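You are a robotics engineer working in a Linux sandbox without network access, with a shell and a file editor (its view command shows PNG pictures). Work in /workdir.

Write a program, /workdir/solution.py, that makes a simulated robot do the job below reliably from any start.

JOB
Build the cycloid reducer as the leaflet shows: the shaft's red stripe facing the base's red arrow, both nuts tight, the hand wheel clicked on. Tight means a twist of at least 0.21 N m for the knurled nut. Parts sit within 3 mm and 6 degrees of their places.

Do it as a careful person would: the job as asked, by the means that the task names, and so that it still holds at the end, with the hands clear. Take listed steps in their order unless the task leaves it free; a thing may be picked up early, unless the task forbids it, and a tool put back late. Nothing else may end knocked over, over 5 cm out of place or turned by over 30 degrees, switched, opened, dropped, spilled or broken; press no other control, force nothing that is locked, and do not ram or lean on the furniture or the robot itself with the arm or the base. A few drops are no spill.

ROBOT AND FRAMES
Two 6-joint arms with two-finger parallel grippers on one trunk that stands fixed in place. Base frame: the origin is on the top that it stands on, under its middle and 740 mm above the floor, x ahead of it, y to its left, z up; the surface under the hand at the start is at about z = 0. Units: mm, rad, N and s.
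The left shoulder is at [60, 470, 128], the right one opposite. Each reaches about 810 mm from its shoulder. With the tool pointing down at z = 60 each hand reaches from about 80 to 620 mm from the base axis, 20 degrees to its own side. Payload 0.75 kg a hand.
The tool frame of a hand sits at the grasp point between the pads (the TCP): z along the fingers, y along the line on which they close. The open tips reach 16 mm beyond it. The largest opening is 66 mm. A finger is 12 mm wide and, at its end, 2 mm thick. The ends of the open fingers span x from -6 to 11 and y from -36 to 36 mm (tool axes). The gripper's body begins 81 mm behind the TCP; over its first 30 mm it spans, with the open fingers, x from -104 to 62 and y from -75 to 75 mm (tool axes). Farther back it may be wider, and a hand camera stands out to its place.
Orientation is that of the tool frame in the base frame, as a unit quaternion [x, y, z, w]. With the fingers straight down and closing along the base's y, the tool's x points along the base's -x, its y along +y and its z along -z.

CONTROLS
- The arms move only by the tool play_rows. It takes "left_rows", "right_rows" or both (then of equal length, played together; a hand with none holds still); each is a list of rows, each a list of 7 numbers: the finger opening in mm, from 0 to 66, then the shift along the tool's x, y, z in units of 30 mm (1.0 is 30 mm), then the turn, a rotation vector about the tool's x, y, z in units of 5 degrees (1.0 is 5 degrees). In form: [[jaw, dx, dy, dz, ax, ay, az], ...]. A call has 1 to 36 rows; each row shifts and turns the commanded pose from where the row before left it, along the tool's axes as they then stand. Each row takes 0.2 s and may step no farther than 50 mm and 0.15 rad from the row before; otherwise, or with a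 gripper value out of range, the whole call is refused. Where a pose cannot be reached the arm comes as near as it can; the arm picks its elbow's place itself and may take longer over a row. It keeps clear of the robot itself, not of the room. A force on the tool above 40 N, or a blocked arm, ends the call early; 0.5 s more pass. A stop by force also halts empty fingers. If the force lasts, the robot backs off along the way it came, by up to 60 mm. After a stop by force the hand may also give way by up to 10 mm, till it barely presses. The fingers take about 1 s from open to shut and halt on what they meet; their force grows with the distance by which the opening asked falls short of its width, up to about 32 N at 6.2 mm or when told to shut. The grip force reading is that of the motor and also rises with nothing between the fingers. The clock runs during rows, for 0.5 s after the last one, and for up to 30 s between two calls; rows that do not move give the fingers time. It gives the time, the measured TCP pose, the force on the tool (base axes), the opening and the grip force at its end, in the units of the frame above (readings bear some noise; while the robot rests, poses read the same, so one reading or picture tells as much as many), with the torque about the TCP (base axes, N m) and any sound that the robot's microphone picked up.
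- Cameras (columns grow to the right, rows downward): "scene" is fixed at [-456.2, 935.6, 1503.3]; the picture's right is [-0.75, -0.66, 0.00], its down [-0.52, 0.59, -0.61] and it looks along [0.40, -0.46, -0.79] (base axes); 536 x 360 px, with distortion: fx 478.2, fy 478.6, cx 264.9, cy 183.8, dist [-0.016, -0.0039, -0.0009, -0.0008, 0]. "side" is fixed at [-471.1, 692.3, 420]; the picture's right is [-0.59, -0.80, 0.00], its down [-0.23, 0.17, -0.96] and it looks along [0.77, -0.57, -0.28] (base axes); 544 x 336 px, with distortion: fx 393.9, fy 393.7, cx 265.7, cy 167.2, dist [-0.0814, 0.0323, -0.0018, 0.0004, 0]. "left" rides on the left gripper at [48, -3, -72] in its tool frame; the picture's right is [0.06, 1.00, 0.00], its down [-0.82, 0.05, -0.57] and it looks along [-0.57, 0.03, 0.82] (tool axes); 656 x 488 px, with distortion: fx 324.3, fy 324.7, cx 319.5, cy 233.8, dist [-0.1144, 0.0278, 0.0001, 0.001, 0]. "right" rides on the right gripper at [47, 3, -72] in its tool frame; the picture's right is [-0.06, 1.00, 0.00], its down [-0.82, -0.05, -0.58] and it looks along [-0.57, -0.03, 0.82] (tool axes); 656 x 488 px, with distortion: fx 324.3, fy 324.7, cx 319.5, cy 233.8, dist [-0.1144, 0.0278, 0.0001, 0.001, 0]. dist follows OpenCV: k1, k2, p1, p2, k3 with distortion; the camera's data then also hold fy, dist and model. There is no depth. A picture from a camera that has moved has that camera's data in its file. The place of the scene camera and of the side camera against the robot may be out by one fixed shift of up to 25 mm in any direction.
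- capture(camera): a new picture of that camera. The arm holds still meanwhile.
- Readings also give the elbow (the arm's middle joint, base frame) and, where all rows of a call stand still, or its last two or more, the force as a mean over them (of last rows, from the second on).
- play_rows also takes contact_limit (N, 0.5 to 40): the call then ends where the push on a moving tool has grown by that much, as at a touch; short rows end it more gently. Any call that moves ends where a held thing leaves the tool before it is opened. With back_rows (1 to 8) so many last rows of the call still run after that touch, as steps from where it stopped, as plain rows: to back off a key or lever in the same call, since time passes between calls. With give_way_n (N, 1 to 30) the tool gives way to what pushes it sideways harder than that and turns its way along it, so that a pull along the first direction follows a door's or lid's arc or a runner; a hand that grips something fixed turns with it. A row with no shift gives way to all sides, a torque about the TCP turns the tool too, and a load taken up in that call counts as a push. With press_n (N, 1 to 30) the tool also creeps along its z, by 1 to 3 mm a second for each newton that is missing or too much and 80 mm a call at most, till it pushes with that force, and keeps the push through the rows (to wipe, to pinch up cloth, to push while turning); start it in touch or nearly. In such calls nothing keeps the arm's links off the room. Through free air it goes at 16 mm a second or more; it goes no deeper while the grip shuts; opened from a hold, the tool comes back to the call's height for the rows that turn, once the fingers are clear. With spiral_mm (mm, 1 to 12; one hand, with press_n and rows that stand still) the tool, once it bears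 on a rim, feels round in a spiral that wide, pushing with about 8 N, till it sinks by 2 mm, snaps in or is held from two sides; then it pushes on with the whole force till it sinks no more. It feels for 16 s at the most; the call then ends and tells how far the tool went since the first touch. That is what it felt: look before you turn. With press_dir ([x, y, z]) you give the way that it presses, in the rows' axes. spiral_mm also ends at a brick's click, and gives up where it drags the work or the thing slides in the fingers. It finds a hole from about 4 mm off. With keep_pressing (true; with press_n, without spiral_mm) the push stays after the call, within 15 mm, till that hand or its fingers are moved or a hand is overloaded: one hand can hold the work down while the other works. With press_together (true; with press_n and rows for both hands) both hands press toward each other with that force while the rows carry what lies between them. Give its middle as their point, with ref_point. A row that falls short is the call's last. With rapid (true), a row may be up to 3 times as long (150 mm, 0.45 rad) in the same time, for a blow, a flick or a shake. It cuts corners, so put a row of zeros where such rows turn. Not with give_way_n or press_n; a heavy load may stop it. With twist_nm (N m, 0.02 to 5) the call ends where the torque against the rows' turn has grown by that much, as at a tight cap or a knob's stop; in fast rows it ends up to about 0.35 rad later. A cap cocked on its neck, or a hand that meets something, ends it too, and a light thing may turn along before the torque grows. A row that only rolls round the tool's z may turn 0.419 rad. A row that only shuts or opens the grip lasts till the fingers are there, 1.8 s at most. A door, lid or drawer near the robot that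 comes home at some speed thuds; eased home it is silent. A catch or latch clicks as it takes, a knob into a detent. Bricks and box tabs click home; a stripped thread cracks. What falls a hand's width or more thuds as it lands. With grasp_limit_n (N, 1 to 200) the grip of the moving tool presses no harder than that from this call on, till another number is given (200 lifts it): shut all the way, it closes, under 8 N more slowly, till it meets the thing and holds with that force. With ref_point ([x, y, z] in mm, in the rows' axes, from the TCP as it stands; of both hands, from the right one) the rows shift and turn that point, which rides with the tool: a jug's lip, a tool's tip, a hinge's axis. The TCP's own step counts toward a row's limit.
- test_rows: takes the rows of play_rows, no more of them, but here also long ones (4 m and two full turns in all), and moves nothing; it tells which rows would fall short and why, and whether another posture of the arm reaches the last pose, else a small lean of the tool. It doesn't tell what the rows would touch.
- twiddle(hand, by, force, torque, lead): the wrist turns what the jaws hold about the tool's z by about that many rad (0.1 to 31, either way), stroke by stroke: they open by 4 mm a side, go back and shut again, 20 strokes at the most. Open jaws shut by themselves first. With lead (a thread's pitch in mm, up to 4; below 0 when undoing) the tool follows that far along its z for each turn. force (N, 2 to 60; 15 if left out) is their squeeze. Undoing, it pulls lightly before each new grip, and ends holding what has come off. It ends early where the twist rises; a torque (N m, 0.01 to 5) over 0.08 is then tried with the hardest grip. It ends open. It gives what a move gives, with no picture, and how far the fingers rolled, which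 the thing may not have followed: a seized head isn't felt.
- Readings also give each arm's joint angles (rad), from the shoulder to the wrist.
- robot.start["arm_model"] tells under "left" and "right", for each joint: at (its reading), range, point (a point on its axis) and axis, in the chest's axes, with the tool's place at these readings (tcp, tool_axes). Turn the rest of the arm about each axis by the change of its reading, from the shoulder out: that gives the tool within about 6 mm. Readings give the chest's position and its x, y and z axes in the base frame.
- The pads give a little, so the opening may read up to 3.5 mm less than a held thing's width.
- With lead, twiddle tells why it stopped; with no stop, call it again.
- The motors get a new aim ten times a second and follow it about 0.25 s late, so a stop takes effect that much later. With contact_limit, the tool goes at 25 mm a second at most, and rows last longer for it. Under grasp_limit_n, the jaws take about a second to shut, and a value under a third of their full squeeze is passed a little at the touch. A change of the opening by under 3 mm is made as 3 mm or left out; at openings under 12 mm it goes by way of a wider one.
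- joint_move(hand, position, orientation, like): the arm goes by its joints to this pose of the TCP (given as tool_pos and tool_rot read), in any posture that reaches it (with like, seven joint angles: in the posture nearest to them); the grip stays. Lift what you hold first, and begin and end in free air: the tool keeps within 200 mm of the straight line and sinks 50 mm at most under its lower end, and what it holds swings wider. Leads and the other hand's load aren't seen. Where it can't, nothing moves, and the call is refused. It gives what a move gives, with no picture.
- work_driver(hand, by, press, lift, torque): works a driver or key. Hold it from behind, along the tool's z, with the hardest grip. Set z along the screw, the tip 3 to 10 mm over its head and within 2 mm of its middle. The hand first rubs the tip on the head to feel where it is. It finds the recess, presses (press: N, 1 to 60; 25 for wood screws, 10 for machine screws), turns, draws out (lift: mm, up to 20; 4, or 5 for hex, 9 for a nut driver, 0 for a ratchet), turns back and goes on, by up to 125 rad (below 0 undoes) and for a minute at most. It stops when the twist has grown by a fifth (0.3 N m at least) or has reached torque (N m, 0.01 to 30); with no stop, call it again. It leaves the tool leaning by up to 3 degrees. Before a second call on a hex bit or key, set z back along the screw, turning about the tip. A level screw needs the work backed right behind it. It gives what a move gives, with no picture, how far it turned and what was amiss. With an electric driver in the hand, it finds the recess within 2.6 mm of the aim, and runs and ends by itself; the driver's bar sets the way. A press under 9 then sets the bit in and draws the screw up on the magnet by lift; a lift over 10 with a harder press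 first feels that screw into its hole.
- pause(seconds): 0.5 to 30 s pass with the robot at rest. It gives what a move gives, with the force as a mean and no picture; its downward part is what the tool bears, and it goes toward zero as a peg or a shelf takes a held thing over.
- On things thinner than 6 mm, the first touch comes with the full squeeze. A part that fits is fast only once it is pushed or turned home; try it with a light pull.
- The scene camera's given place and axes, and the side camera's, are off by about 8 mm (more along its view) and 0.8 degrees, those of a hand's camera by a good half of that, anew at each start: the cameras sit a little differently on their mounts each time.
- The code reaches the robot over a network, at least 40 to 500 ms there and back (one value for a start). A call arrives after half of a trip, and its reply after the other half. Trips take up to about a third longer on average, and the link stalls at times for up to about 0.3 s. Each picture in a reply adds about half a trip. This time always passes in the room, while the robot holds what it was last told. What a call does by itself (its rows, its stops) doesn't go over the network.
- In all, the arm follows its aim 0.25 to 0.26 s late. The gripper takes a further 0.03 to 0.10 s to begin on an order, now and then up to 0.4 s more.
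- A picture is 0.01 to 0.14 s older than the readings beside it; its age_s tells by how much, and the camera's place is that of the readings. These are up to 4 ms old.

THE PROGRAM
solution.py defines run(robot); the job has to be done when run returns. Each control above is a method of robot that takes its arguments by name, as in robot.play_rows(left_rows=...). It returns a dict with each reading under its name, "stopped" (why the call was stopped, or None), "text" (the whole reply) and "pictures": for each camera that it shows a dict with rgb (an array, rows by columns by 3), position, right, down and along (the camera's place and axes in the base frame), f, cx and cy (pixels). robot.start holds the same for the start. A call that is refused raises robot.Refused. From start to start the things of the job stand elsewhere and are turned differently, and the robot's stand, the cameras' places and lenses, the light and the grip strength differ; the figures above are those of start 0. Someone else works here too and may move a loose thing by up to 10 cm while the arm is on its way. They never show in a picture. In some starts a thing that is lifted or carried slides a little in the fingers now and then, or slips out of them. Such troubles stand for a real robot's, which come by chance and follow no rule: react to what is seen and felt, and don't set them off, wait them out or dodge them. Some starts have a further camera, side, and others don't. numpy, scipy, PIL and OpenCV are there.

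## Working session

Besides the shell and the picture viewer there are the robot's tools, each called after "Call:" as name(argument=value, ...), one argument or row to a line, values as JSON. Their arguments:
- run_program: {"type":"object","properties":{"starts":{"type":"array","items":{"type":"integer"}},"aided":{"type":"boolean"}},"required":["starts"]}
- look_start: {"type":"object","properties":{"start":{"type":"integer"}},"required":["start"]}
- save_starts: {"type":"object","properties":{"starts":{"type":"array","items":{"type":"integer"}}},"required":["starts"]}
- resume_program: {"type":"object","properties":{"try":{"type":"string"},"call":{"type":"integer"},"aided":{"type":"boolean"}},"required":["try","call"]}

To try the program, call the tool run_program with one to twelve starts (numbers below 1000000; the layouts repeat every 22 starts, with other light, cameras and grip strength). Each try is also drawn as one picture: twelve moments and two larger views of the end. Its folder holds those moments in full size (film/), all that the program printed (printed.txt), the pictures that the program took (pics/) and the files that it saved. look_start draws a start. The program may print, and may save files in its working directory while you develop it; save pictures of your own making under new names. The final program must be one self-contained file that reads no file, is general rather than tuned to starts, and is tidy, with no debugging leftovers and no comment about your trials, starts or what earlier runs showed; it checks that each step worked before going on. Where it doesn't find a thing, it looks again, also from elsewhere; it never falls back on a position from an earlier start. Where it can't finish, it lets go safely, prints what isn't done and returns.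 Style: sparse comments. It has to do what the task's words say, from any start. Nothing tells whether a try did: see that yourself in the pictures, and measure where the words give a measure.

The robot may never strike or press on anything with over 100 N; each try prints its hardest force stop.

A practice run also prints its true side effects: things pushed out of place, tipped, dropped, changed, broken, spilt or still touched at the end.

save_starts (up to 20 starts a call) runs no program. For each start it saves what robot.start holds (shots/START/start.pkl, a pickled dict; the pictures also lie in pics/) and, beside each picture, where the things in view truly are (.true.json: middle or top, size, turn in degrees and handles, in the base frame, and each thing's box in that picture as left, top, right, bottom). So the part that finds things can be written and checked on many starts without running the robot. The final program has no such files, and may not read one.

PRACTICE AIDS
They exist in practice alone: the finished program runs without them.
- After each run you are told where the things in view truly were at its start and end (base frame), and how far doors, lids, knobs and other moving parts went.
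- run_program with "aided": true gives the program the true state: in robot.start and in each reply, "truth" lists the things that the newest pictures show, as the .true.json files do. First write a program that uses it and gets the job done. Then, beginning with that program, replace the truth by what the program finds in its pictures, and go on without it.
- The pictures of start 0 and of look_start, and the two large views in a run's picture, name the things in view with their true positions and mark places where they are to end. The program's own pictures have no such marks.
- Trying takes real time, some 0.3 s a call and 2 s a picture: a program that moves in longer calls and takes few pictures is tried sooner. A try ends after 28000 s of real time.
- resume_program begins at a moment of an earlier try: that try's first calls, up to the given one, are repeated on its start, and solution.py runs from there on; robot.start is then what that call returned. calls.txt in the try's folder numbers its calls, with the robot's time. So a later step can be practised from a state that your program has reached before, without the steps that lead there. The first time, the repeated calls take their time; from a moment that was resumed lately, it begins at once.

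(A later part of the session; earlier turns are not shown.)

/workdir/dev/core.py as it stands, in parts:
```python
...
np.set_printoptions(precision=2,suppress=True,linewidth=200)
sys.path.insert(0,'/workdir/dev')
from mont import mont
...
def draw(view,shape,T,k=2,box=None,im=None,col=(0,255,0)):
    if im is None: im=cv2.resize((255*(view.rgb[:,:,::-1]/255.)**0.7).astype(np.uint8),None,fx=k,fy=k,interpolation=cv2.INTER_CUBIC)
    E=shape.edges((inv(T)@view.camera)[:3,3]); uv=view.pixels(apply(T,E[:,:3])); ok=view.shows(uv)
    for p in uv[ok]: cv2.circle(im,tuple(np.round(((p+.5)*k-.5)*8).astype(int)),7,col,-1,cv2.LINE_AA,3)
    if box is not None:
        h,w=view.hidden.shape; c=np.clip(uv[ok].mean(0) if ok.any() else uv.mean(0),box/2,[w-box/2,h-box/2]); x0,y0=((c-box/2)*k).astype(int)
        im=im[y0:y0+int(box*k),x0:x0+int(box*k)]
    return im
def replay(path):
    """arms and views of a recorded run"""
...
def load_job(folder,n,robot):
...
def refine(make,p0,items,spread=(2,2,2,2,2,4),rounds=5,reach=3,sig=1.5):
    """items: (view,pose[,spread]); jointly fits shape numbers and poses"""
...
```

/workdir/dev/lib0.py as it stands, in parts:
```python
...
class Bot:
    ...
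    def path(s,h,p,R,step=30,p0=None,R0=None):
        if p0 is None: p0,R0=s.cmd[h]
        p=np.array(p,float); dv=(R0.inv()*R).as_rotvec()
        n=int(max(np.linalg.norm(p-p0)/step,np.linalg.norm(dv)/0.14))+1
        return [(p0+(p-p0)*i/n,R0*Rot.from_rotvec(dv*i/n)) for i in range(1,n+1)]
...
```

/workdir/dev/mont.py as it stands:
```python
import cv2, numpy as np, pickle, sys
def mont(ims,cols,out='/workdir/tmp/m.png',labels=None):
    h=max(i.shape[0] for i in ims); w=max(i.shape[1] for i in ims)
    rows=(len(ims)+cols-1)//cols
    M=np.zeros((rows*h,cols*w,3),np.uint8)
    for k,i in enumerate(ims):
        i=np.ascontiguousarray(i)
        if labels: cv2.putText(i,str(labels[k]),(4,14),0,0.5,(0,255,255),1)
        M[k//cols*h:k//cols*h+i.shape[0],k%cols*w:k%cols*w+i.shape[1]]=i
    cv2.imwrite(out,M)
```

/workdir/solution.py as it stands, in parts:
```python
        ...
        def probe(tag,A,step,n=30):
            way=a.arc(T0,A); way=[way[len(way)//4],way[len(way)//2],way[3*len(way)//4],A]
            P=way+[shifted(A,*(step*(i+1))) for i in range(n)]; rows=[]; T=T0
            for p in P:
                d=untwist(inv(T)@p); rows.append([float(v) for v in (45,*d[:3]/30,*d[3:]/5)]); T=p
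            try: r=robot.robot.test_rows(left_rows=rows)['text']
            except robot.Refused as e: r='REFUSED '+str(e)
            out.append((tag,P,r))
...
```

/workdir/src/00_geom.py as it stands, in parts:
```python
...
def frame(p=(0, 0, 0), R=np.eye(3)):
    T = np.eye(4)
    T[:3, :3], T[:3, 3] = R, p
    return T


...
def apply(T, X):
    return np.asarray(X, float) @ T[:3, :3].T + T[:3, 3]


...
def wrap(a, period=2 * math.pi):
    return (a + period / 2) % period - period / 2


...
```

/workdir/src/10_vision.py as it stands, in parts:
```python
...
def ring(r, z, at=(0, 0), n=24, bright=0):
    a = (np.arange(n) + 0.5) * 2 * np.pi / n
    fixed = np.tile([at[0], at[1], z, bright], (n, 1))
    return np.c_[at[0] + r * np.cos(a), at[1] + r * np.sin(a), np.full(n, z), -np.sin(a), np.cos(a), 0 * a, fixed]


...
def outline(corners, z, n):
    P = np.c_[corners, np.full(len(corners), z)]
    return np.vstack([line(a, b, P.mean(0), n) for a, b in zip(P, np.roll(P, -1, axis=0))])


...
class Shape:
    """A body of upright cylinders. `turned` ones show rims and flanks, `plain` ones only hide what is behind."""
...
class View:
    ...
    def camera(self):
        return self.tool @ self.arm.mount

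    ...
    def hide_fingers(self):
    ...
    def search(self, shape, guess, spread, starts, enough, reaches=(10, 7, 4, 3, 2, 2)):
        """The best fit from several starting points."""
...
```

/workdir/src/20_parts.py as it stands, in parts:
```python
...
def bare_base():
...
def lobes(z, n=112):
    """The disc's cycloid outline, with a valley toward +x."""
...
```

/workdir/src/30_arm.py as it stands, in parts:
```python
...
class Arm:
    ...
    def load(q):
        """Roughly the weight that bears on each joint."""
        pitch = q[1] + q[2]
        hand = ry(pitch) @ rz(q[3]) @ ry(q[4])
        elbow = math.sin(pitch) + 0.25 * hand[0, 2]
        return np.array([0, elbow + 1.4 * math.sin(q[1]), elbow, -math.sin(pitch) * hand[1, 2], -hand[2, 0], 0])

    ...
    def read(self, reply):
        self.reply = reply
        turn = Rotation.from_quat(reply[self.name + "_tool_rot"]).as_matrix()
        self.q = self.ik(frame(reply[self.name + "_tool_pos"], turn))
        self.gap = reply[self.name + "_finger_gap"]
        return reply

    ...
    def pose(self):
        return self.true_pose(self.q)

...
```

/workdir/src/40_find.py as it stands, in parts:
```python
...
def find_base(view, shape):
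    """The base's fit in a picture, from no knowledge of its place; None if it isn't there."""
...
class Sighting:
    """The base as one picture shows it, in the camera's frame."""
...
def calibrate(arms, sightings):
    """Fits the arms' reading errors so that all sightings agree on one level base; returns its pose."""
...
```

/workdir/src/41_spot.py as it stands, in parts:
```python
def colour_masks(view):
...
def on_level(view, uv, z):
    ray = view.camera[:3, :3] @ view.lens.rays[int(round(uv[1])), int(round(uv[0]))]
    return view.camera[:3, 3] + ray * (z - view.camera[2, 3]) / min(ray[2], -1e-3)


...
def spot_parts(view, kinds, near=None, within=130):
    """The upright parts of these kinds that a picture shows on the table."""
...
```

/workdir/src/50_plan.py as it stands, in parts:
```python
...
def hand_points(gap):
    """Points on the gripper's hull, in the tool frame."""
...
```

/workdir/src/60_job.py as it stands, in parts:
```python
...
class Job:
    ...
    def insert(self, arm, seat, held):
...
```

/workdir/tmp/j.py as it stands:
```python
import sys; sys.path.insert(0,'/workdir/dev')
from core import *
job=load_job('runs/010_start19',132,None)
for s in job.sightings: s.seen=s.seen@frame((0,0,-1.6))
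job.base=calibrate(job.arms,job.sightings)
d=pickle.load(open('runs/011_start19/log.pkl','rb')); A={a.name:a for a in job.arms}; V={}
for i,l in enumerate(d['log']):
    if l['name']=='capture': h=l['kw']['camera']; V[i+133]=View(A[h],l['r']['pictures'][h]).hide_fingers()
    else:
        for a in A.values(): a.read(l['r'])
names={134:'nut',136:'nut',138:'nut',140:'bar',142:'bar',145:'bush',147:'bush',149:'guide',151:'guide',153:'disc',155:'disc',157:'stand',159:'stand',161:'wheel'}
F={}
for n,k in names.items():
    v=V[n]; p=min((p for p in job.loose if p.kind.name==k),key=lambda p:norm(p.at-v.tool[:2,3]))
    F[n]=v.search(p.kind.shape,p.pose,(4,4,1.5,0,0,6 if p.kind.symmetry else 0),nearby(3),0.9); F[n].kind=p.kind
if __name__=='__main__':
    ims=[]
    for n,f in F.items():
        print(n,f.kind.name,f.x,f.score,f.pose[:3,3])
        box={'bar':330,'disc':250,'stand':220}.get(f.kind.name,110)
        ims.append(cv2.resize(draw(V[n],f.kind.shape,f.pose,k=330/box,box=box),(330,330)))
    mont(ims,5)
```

View /workdir/tmp/m.png

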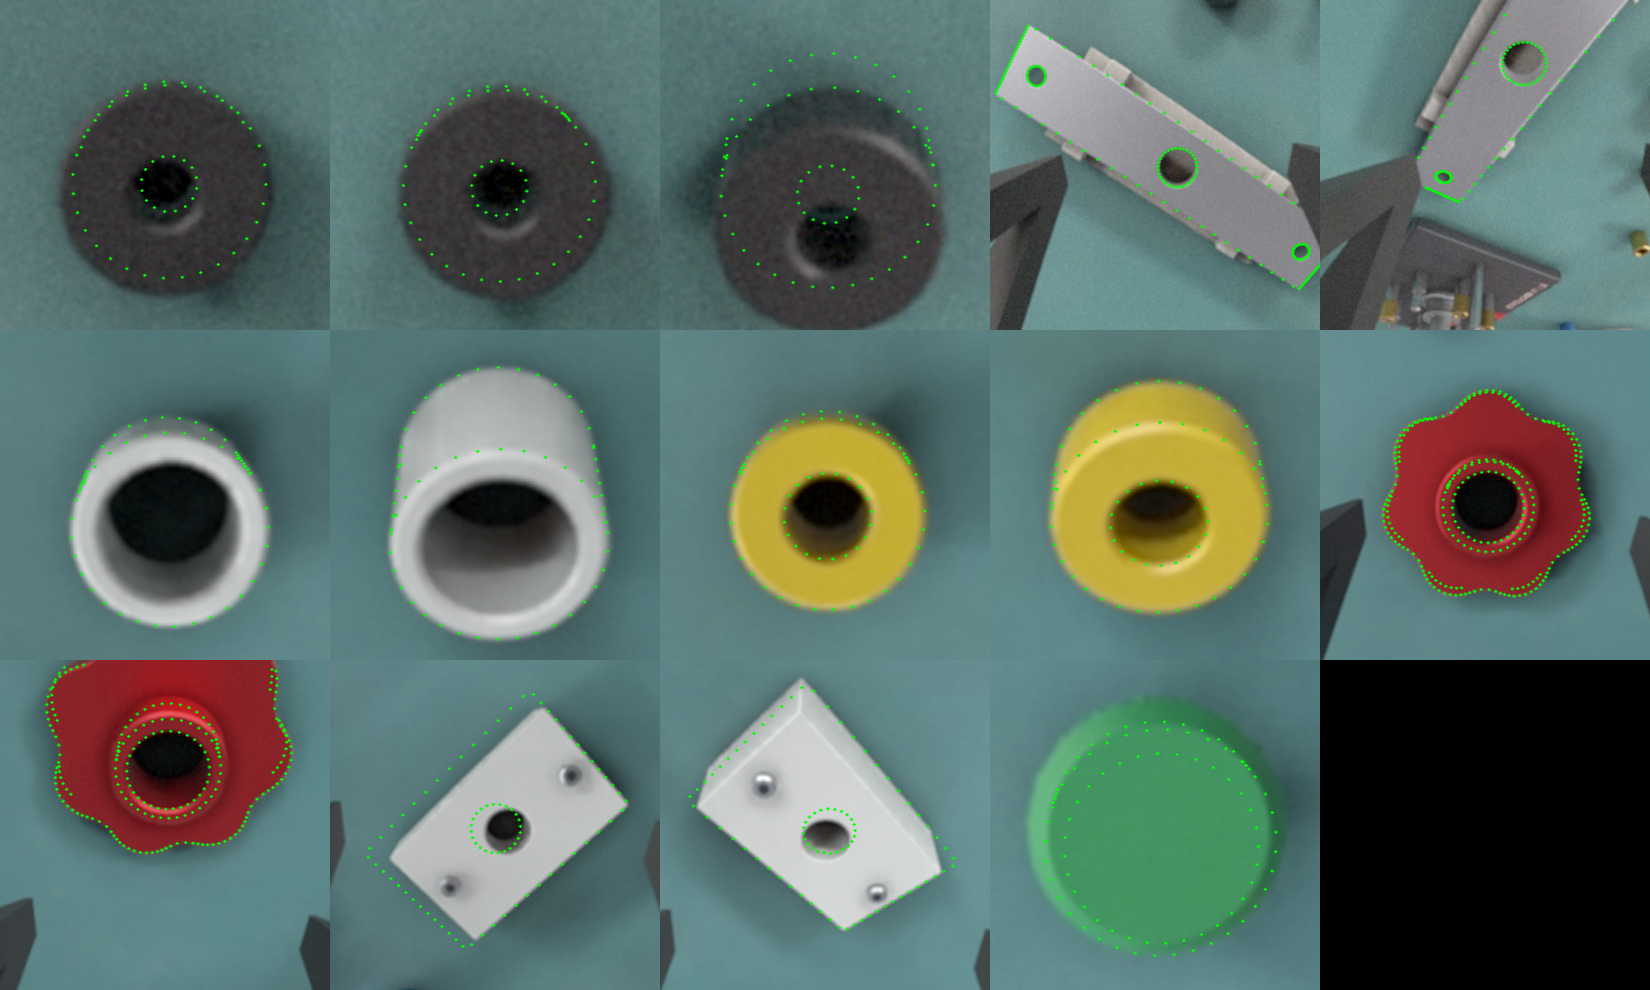

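```bash
cd /workdir; cat > tmp/k.py <<'E'
import sys,re,collections; sys.path.insert(0,'/workdir/dev')
from core import *
out=pickle.load(open('runs/012_start19/probe.pkl','rb')); print(len(out))
for o in out[:3]: print(o[0],o[2][:600])
print(collections.Counter(re.sub(r'[\d.]+','#',o[2])[:150] for o in out).most_common(8))
E
python3 tmp/k.py; cat tmp/h.py | head -30
```

```text
230
pole left hand would fall short: row 33, 34 (row 33: the arm would meet the robot's body; short by 4.0 mm and 0.0 rad; no clear posture reaches the last pose from here; it does with the tool turned by [-0.244, 0.07, -0.07] rad about the base axes)
own left hand would fall short: row 21, 22, 23, 24, 25, 26, 27, 28, 29, 30, 31, 32, 33, 34 (row 21: the arm would meet the robot's body; short by 8.0 mm and 0.0 rad; no clear posture reaches the last pose from here)
pole left hand would fall short: row 14, 15, 16, 17, 18, 19, 20, 21, 22, 23, 24, 25, 26, 27, 28, 29, 30, 31, 32, 33, 34 (row 14: the arm would meet the robot's body; short by 3.0 mm and 0.0 rad; no clear posture reaches the last pose from here)
[('every row is in reach', 30), ("left hand would fall short: row #, #, #, #, #, #, #, #, #, #, #, #, #, # (row #: the arm would meet the robot's body; short by # mm and # rad; no clea", 21), ("left hand would fall short: row #, #, #, #, #, #, #, #, #, #, #, # (row #: the arm would meet the robot's body; short by # mm and # rad; no clear post", 21), ("left hand would fall short: row #, #, #, #, #, #, #, #, #, #, #, #, # (row #: the arm would meet the robot's body; short by # mm and # rad; no clear p", 18), ("left hand would fall short: row #, #, #, #, #, #, #, #, #, #, # (row #: the arm would meet the robot's body; short by # mm and # rad; no clear posture", 17), ("left hand would fall short: row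 #, #, #, #, #, #, #, #, # (row #: the arm would meet the robot's body; short by # mm and # rad; no clear posture reach", 15), ("left hand would fall short: row #, #, #, #, #, #, #, #, #, #, #, #, #, #, # (row #: the arm would meet the robot's body; short by # mm and # rad; no c", 12), ("left hand would fall short: row #, #, #, #, #, # (row #: the arm would meet the robot's body; short by # mm and # rad; no clear posture reaches the la", 11)]
exec(open('/workdir/dev/core.py').read())
keep=pickle.load(open('tmp/cal9.pkl','rb')); ims=[]; ALL={}
for p in sorted(glob.glob('runs/009_*')):
    d,A,V=replay(p); S=[]; t=time.time()
    for h,a in A.items(): a.errors,a.mount=keep[p][1][h]
    for v in V: v.hide_fingers(); S+=spot_parts(v,KINDS)
    L=find_leaflet(V)
    S.sort(key=lambda s:-s.merit); G=[]
    for s in S:
        g=[g for g in G if norm(g[0].pose[:2,3]-s.pose[:2,3])<18]
        if g: g[0].append(s)
        else: G.append([s])
    out=[]
    for k in KINDS:
        gs=[g for g in G if g[0].kind is k]
        out.append(k.name[:4]+':'+','.join(f"{g[0].merit*100:.0f}x{sum(s.kind is k for s in g)}"+('' if i<k.count else f'({g[0].pose[0,3]:.0f},{g[0].pose[1,3]:.0f})') for i,g in enumerate(gs) if k is not ROLLER or i>5))
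    print(p[-2:],*out,'leaf',L[[0,-9],:2].round(0).ravel() if len(L) else None,f'{time.time()-t:.0f}s')
```

```bash
cd /workdir; cat > tmp/k.py <<'E'
import sys,re,collections; sys.path.insert(0,'/workdir/dev')
from core import *
out=pickle.load(open('runs/012_start19/probe.pkl','rb'))
job=load_job('runs/010_start19',132,None); a=job.arms[0]; H=hand_points(45)
R={'own':[],'pole':[]}
for tag,P,t in out:
    m=re.search(r'\(row (\d+): ([^;]*)',t)
    if not m: R[tag].append((P[-1],None,'ok')); continue
    k=int(m[1])-1
    if k<5: R[tag].append((None,P[k],'early '+m[2])); continue
    R[tag].append((P[k-1],P[k],m[2]))
if __name__=='__main__':
  for tag in R:
    print(tag,collections.Counter(r[2] for r in R[tag]))
    rows=[]
    for ok,bad,why in R[tag]:
        if ok is None or 'body' not in why and why!='ok': continue
        c=a.shoulder[:2] if tag=='own' else np.zeros(2)
        X=apply(ok,H); r=norm(X[:,:2]-c,axis=1); k=r.argmin(); q=a.ik(ok)
        w=ok[:2,3]-c; tilt=math.degrees(math.asin(-ok[2,0]))
        rel=math.degrees(wrap(math.atan2(-ok[1,0],-ok[0,0])-math.atan2(w[1],w[0])))
        rows.append((round(ok[2,3]),round(abs(rel)),round(tilt),round(norm(w)),round(r[k]),tuple(int(v) for v in H[k]),round(X[k,2]),round(math.degrees(math.atan2(w[1],w[0]))),why=='ok'))
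    if tag=='own': 
        for r in sorted(rows):
            if r[0]<80: print(*r[:7])
    else:
        for r in sorted(rows,key=lambda r:r[7]):
            if not r[8] and r[0]<140: print(*r[:8])
E
python3 tmp/k.py
```

```text
own Counter({"the arm would meet the robot's body": 91, 'ok': 24})
12 12 0 162 98 (62, 16, -58) 70
12 20 0 156 93 (62, 16, -58) 70
12 24 0 168 105 (62, 16, -58) 70
12 28 -15 150 103 (62, 16, -58) 84
12 35 0 162 103 (32, -75, -81) 93
12 37 -15 150 105 (62, 16, -58) 84
12 40 -30 132 103 (62, 16, -58) 93
12 46 -30 138 108 (13, -34, -5) 23
12 47 0 180 107 (32, 75, -81) 93
12 47 30 210 109 (32, -75, -81) 66
12 55 0 174 96 (32, 75, -81) 93
12 56 30 210 111 (32, -75, -81) 66
12 58 15 198 107 (32, 75, -81) 82
12 63 -15 174 106 (32, -75, -81) 99
12 63 0 174 93 (32, 75, -81) 93
12 65 -15 168 98 (32, 75, -81) 99
12 70 0 186 105 (32, -75, -81) 93
12 75 0 186 106 (32, -75, -81) 93
12 76 -30 174 108 (32, -75, -81) 98
12 78 0 174 95 (32, 75, -81) 93
12 81 0 180 103 (32, 75, -81) 93
12 83 15 186 110 (11, -75, -81) 87
12 86 -15 180 105 (32, 75, -81) 99
12 87 15 186 111 (-11, 75, -81) 93
12 93 15 174 99 (-32, 75, -81) 99
12 104 -30 198 117 (-11, 75, -81) 77
12 105 -15 192 111 (-32, 75, -81) 82
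12 107 -15 198 115 (-32, -75, -81) 82
12 108 0 180 99 (-32, -75, -81) 93
12 114 -15 204 116 (-32, -75, -81) 82
12 117 0 186 105 (-32, 75, -81) 93
12 119 30 162 113 (-32, -75, -81) 98
12 120 30 156 108 (-32, -75, -81) 98
12 123 -15 198 107 (-32, -75, -81) 82
12 132 0 174 99 (-104, 30, -81) 93
12 133 0 174 99 (-104, -30, -81) 93
12 133 15 156 88 (-104, -30, -81) 117
12 139 -15 198 101 (-104, 30, -125) 106
12 139 0 168 83 (-104, -30, -81) 93
12 142 0 162 74 (-104, -30, -81) 93
12 147 -30 240 113 (-104, 30, -125) 68
12 159 0 162 55 (-104, 30, -81) 93
30 3 -30 120 95 (62, 0, -58) 111
30 23 0 156 93 (62, -16, -58) 88
30 32 0 162 103 (62, -16, -58) 88
30 39 0 168 103 (32, -75, -81) 111
30 41 0 174 107 (32, 75, -81) 111
30 43 15 180 93 (32, -75, -81) 100
30 51 -15 168 110 (32, 75, -81) 117
30 81 30 186 109 (-11, -75, -81) 106
30 84 -30 168 97 (32, -75, -81) 116
30 86 30 180 105 (-32, -75, -81) 116
30 90 0 174 100 (11, -75, -81) 111
30 90 15 174 99 (-11, 75, -81) 111
30 92 15 168 93 (-32, 75, -81) 117
30 99 0 168 91 (-32, -75, -81) 111
30 103 -30 186 107 (-11, -75, -81) 95
30 113 -15 186 98 (-32, -75, -81) 100
30 138 15 156 83 (-104, 30, -81) 135
30 155 -15 180 56 (-104, 30, -125) 124
70 8 0 126 63 (62, -16, -58) 128
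70 24 0 126 64 (62, 16, -58) 128
70 24 30 150 22 (35, 40, -200) 226
70 33 15 156 64 (35, 40, -200) 254
70 53 15 168 77 (32, 75, -81) 140
70 55 -15 150 90 (32, 75, -81) 157
70 56 30 168 69 (32, -75, -81) 124
70 57 0 150 71 (32, -75, -81) 151
70 61 30 162 67 (32, -75, -81) 124
70 74 0 168 88 (32, -75, -81) 151
70 80 -30 162 94 (32, 75, -81) 156
70 81 -30 156 87 (32, 75, -81) 156
70 102 -30 174 95 (11, -75, -81) 146
70 105 15 162 87 (-32, -75, -81) 157
70 106 -30 174 92 (-11, 75, -81) 135
70 106 30 156 93 (-32, 75, -81) 156
70 112 -30 180 91 (-32, -75, -81) 124
70 123 0 162 83 (-32, 75, -81) 151
70 137 0 144 68 (-104, 30, -81) 151
70 145 -30 162 53 (-35, -40, -200) 226
70 153 0 144 43 (-104, -30, -81) 151
70 155 0 144 40 (-104, -30, -81) 151
70 160 -30 204 56 (-104, -30, -125) 126
70 160 0 132 25 (-104, -30, -81) 151
pole Counter({"the arm would meet the robot's body": 108, 'ok': 6, 'early the arm is stretched': 1})
12 76 0 114 36 (32, -75, -81) 93 -18
130 179 -30 150 7 (-104, -10, -125) 186 -16
30 4 -30 60 35 (62, 0, -58) 111 -15
70 37 0 66 17 (35, 40, -200) 270 -10
30 13 -30 66 40 (62, 16, -58) 111 -10
130 66 15 72 5 (3, 66, -81) 207 -7
70 86 30 84 12 (-32, -75, -81) 156 -7
70 1 0 66 4 (62, 0, -58) 128 -7
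70 97 15 84 8 (-32, -75, -81) 157 -6
70 29 -30 60 31 (62, 16, -58) 151 -2
130 88 0 60 1 (3, -59, -65) 195 2
30 24 30 114 7 (0, -40, -200) 203 4
12 52 -15 96 50 (32, 75, -81) 99 8
70 167 0 108 6 (-104, 30, -81) 151 9
70 77 -30 84 33 (32, -75, -81) 156 9
130 99 0 60 2 (-11, -60, -81) 211 9
12 173 -30 198 44 (-104, 30, -125) 68 13
12 8 15 114 31 (62, -16, -86) 79 13
12 43 0 102 43 (32, -75, -81) 93 14
30 143 0 84 21 (-68, -30, -81) 111 15
70 174 -30 174 22 (-104, 10, -125) 126 16
12 39 -15 84 42 (62, -16, -58) 84 26
12 95 -30 114 39 (32, -75, -81) 98 26
30 20 0 72 10 (62, 16, -58) 88 27
12 172 -15 174 40 (-104, 30, -125) 106 28
130 130 -15 72 5 (-21, -56, -81) 203 29
12 139 0 96 33 (-68, 30, -81) 93 33
130 91 -30 54 4 (22, -52, -49) 184 34
12 29 -15 72 26 (62, 16, -58) 84 36
12 131 0 108 39 (-32, 75, -81) 93 36
12 159 -30 180 37 (-104, 30, -125) 68 36
70 75 15 90 14 (11, -75, -81) 145 36
30 145 -30 120 28 (0, -40, -200) 203 40
12 115 0 114 33 (-32, 75, -81) 93 41
30 103 0 108 32 (-32, -75, -81) 111 41
12 17 30 132 4 (35, 40, -200) 168 41
70 12 0 54 6 (49, 16, -58) 128 42
70 118 15 78 25 (-34, 66, -81) 157 42
130 94 30 66 13 (-29, -59, -65) 201 44
30 16 30 126 10 (35, -40, -200) 186 45
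70 51 -30 72 42 (12, -30, 4) 73 47
12 161 15 90 6 (-104, 30, -81) 117 47
70 25 -30 54 25 (62, -16, -58) 151 49
30 158 0 114 14 (-104, 30, -81) 111 49
70 146 0 96 24 (-86, 30, -81) 151 50
70 11 30 102 5 (62, 16, -86) 113 50
12 69 30 120 38 (11, -75, -81) 77 50
12 15 30 132 7 (35, -40, -200) 168 54
70 175 -30 174 21 (-104, -10, -125) 126 54
12 42 -15 84 44 (62, -16, -58) 84 55
12 141 30 78 22 (-104, 30, -81) 134 61
70 110 -15 96 15 (-11, -75, -81) 145 62
12 129 0 108 37 (-32, 75, -81) 93 64
130 139 0 66 13 (-50, -30, -81) 211 64
12 83 0 114 38 (11, -75, -81) 93 64
70 107 0 84 9 (-32, 75, -81) 151 65
70 85 -30 84 22 (32, 75, -81) 156 65
30 23 0 78 18 (62, -16, -58) 88 65
130 85 -15 60 2 (25, -59, -65) 199 65
130 160 -30 162 24 (-104, 30, -125) 186 66
70 26 -15 48 5 (62, -16, -58) 142 67
12 125 15 102 49 (-32, -75, -81) 99 69
130 82 0 72 4 (11, -75, -81) 211 72
30 133 30 84 32 (-104, -30, -81) 152 74
30 55 0 102 28 (32, 75, -81) 111 77
30 123 0 102 26 (-32, -75, -81) 111 81
70 135 0 84 25 (-34, -56, -81) 151 85
70 173 -15 156 24 (-104, -10, -125) 164 86
130 155 0 66 9 (-68, -30, -81) 211 86
12 167 0 126 19 (-104, -30, -81) 93 86
12 129 0 108 37 (-32, -75, -81) 93 87
130 144 0 78 16 (-68, -30, -125) 255 89
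70 140 30 60 9 (-104, -30, -81) 192 90
12 59 -15 102 44 (32, 75, -81) 99 90
30 108 0 108 28 (-32, -75, -81) 111 92
130 163 15 84 6 (-104, 30, -81) 235 92
130 157 -30 168 35 (-104, 30, -125) 186 93
130 118 -15 90 10 (-32, -75, -81) 200 94
30 111 -15 108 27 (-11, 75, -81) 105 95
12 160 -30 186 40 (-104, -30, -125) 68 98
130 70 15 90 10 (11, -75, -81) 205 98
30 121 30 96 52 (-104, 30, -81) 152 99
12 132 0 102 36 (-34, -66, -81) 93 101
130 136 -30 114 14 (-32, -75, -81) 184 101
12 143 15 96 28 (-104, 30, -81) 117 102
30 165 -15 150 15 (-104, -30, -125) 124 102
12 31 0 84 29 (62, 16, -58) 70 102
30 45 30 120 19 (32, 75, -81) 84 104
30 105 15 102 29 (-32, -75, -81) 117 109
30 19 30 120 3 (35, 40, -160) 151 109
130 6 0 66 8 (62, 0, -58) 188 112
130 148 0 144 49 (-104, 30, -81) 211 112
130 11 -15 54 10 (62, 16, -58) 202 112
12 5 0 90 29 (62, 0, -58) 70 116
30 122 15 96 42 (-32, 75, -81) 117 118
70 157 0 78 4 (-68, -30, -81) 151 120
30 134 0 96 33 (-34, -66, -81) 111 121
12 166 15 102 20 (-104, -30, -81) 117 122
70 128 0 102 31 (-32, -75, -81) 151 124
```

```bash
cd /workdir; cat > tmp/l.py <<'E'
import sys; sys.path.insert(0,'/workdir/dev')
from core import *
keep=pickle.load(open('tmp/cal9.pkl','rb')); C=[]
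for p in sorted(glob.glob('runs/009_*')):
    d,A,V=replay(p)
    for h,a in A.items(): a.errors,a.mount=keep[p][1][h]
    for v in V:
        v.hide_fingers(); m=colour_masks(v)['green'].astype(np.uint8)
        n,l,st,mid=cv2.connectedComponentsWithStats(m)
        for i in range(1,n):
            at=on_level(v,mid[i],20); w=at-v.camera[:3,3]
            if st[i,4]>500 and at[0]<470: C.append((norm(w[:2])/-w[2],norm(w),v,mid[i],st[i,4]))
C.sort(key=lambda c:-c[0]*math.sqrt(c[4])); ims=[]
for c in C[:10]:
    print(round(c[0],2),round(c[1]),c[4]); im=cv2.getRectSubPix((255*(c[2].rgb[:,:,::-1]/255.)**0.7).astype(np.uint8),(80,80),tuple(c[3])); ims.append(cv2.resize(im,None,fx=3.5,fy=3.5,interpolation=cv2.INTER_CUBIC))
mont(ims,5)
E
python3 tmp/l.py
```

```text
1.33 584 541
1.17 499 659
1.17 532 641
1.22 548 563
1.17 525 590
0.85 426 922
0.96 482 690
0.94 482 663
0.64 407 1277
0.82 437 763
```

View /workdir/tmp/m.png

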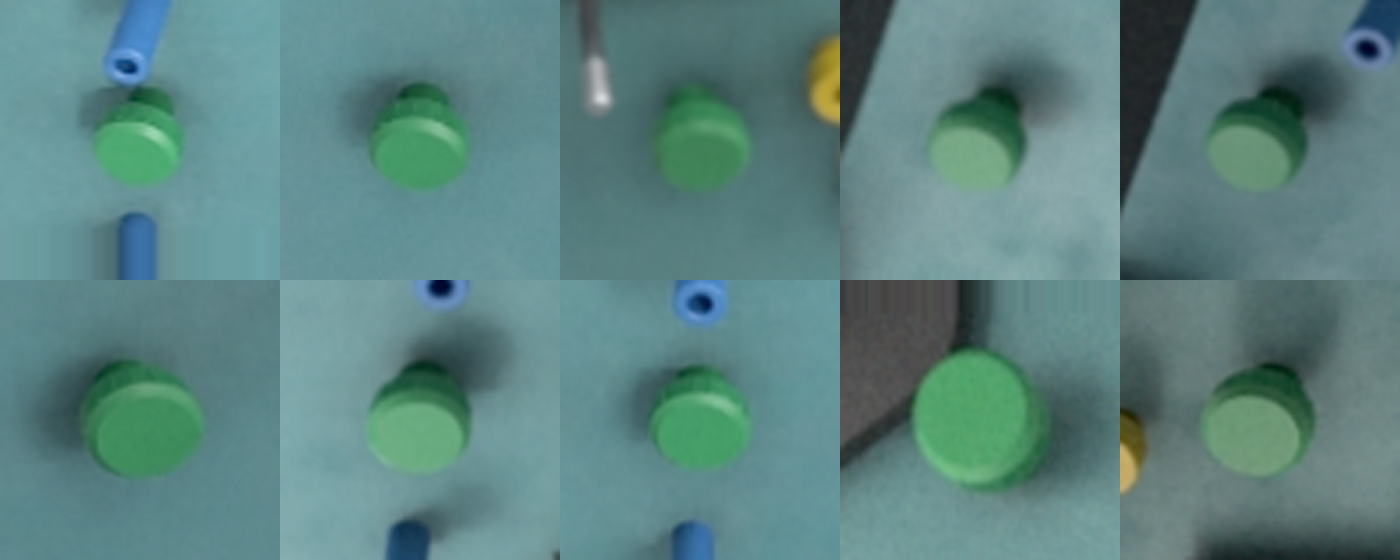

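```bash
cd /workdir; cat > tmp/l.py <<'E'
import sys; sys.path.insert(0,'/workdir/dev')
from core import *
exec(open('tmp/j.py').read().split("if __name__")[0]); V11,F11=V,F
keep=pickle.load(open('tmp/cal9.pkl','rb')); G={k:[] for k in (WHEEL,NUT,DISC,STAND)}
import os
for p in sorted(glob.glob('runs/009_*'))[:7]:
    d,A,V=replay(p); S=[]
    for h,a in A.items(): a.mount=keep[p][1][h][1]
    for v in V:
        v.hide_fingers(); f=find_base(v,bare_base())
        if f: S.append(Sighting(v,f))
    calibrate(list(A.values()),S)
    sp=sorted([s for v in V for s in spot_parts(v,list(G))],key=lambda s:-s.merit)
    for k in G:
        ss=[s for s in sp if s.kind is k]
        if ss:
            g=[s for s in ss if norm(s.pose[:2,3]-ss[0].pose[:2,3])<15]
            if len(g)>1: G[k].append([(s.view,s.pose) for s in g])
for k in G:
    g=[(V11[n],f.pose) for n,f in F11.items() if f.kind is k and n!=134]; G[k].append(g)
def go(k,make,p0):
    groups=[[(v,T.copy()) for v,T in g] for g in G[k]]; p=p0
    for it in range(4):
        items=[]
        for g in groups:
            m=np.mean([T[:2,3] for v,T in g],axis=0)
            items+=[(v,frame((*m,0),T[:3,:3]),(1.5,1.5,.3,0,0,5 if k.symmetry else 0) if it else (3,3,.3,0,0,5 if k.symmetry else 0)) for v,T in g]
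        p,sd,P,xs,sc=refine(make,p,items,rounds=4,reach=5 if it<2 else 3,sig=2)
        i=0
        for g in groups:
            for j in range(len(g)): g[j]=(g[j][0],P[i]); i+=1
    print(k.name,len(items),p,sd,sc.mean(),sc[-2:],np.std(xs,axis=0))
    return [cv2.resize(draw(it[0],make(p),T,k=3,box={WHEEL:110,NUT:110,DISC:250,STAND:200}[k]),(330,330)) for it,T in list(zip(items,P))[-2:]]
ims=go(WHEEL,lambda p:Shape([(0,0,p[0],0.5,p[1]),(0,0,p[2],p[1],p[3])],[ring(p[4],p[5],n=32)]),[9.5,16,18,28,15.3,30])
ims+=go(NUT,lambda p:Shape([(0,0,p[0],p[1],p[2])],[ring(p[3],p[4],n=16)]),[14,1,13,4.5,14])
ims+=go(DISC,lambda p:Shape([(0,0,p[0],p[1],p[2])],[lobes(p[3]),lobes(p[1]),ring(p[4],p[5],n=32)],[(0,0,40.5,0.5,p[1])]),[19.5,9.7,23.3,0.5,14.3,23.3])
ims+=go(STAND,lambda p:Shape(marks=[outline([(p[0],p[1]),(-p[0],p[1]),(-p[0],-p[1]),(p[0],-p[1])],p[2],14),ring(p[3],p[2])],plain=[(0,0,5,0,10)]),[30,18,22,6.5])
mont(ims,4)
E
time python3 tmp/l.py
```

```text
wheel 25 [10.64 15.99 18.93 24.28 16.74 28.71] [0.27 0.39 0.05 0.36 0.07 0.37] 0.7454547412993026 [0.34 0.19] [0.83 0.86 0.04 0.   0.   0.  ]
nut 20 [13.82  6.09 15.95  3.95 16.49] [0.05 0.5  0.45 0.07 0.47] 0.8849192656970205 [0.8  0.81] [1.   0.84 0.03 0.   0.   0.  ]
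disc 26 [19.56  9.47 22.95  9.39 13.52 24.04] [0.04 0.16 0.2  0.16 0.05 0.19] 0.8053698554639571 [0.93 0.75] [1.24 1.45 0.14 0.   0.   0.43]
stand 35 [30.25 18.33 20.85  5.95] [0.06 0.05 0.3  0.05] 0.8674630103257636 [0.69 0.78] [0.76 0.8  0.04 0.   0.   0.04]
real	1m19.619s
user	1m31.573s
sys	0m0.872s
```

View /workdir/tmp/m.png

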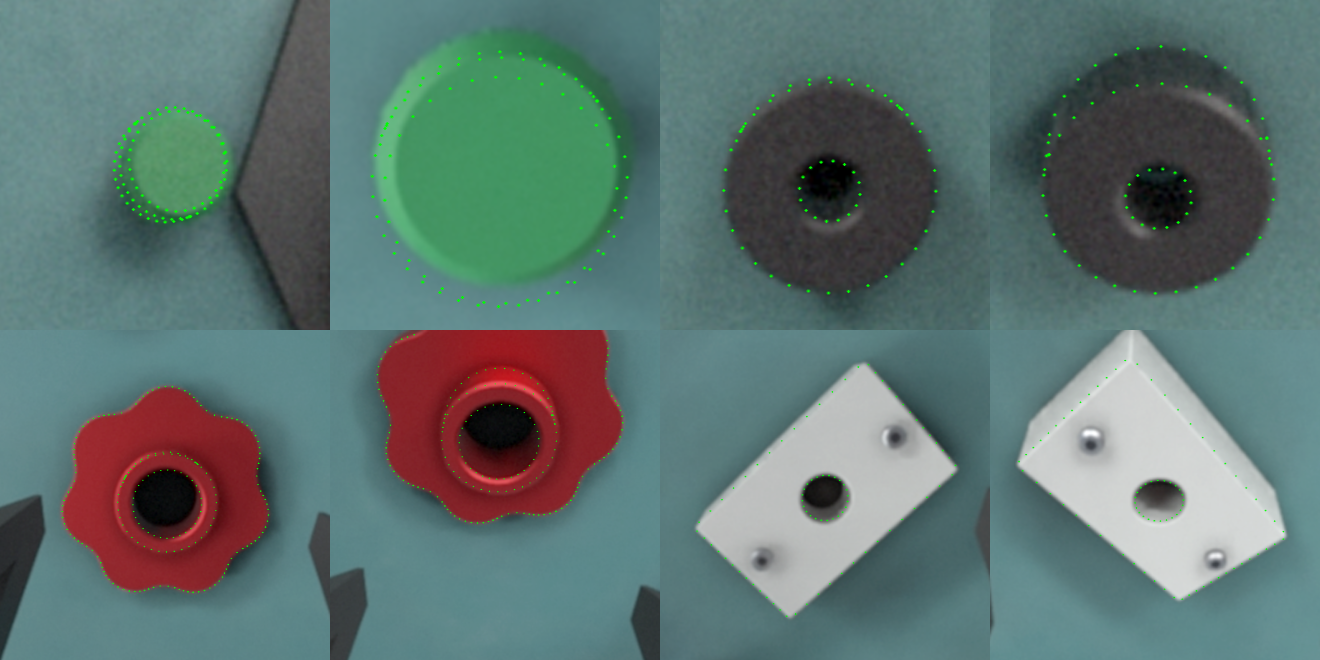

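```bash
cd /workdir; cat > tmp/n.py <<'E'
import sys; sys.path.insert(0,'/workdir/dev')
from core import *
g=lambda im:(255*(im/255.)**0.6).astype(np.uint8)
a=g(cv2.imread('runs/011_start19/film/11_394s.png')); print(a.shape)
h,w=a.shape[:2]
ims=[cv2.resize(a[int(h*.74):int(h*.95),int(w*.38):int(w*.54)],(480,420),interpolation=cv2.INTER_CUBIC)]
b=g(cv2.imread('runs/010_start19/pics/072_left.png')); ims.append(cv2.resize(b[280:420,250:410][::-1,::-1],(480,420),interpolation=cv2.INTER_CUBIC))
a=g(cv2.imread('runs/010_start19/film/00_0s.png')); ims.append(cv2.resize(a[int(h*.40):int(h*.54),int(w*.6):int(w*.7)],(480,420),interpolation=cv2.INTER_CUBIC))
mont(ims,3)
E
python3 tmp/n.py; ls runs/006_start8/pics | head -60 | tr '\n' ' '
```

```text
(400, 640, 3)
000_left.json 000_left.png 000_right.json 000_right.png 000_scene.json 000_scene.png 000_side.json 000_side.png 003_left.json 003_left.png 006_left.json 006_left.png 008_left.json 008_left.png 012_left.json 012_left.png 014_left.json 014_left.png 016_left.json 016_left.png 020_left.json 020_left.png 022_left.json 022_left.png 025_left.json 025_left.png 028_left.json 028_left.png 031_left.json 031_left.png 033_left.json 033_left.png 037_left.json 037_left.png 039_left.json 039_left.png 041_left.json 041_left.png 045_left.json 045_left.png 048_left.json 048_left.png 050_left.json 050_left.png 054_left.json 054_left.png 056_left.json 056_left.png 058_left.json 058_left.png 062_left.json 062_left.png 064_left.json 064_left.png 068_left.json 068_left.png 070_left.json 070_left.png 073_left.json 073_left.png 
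```

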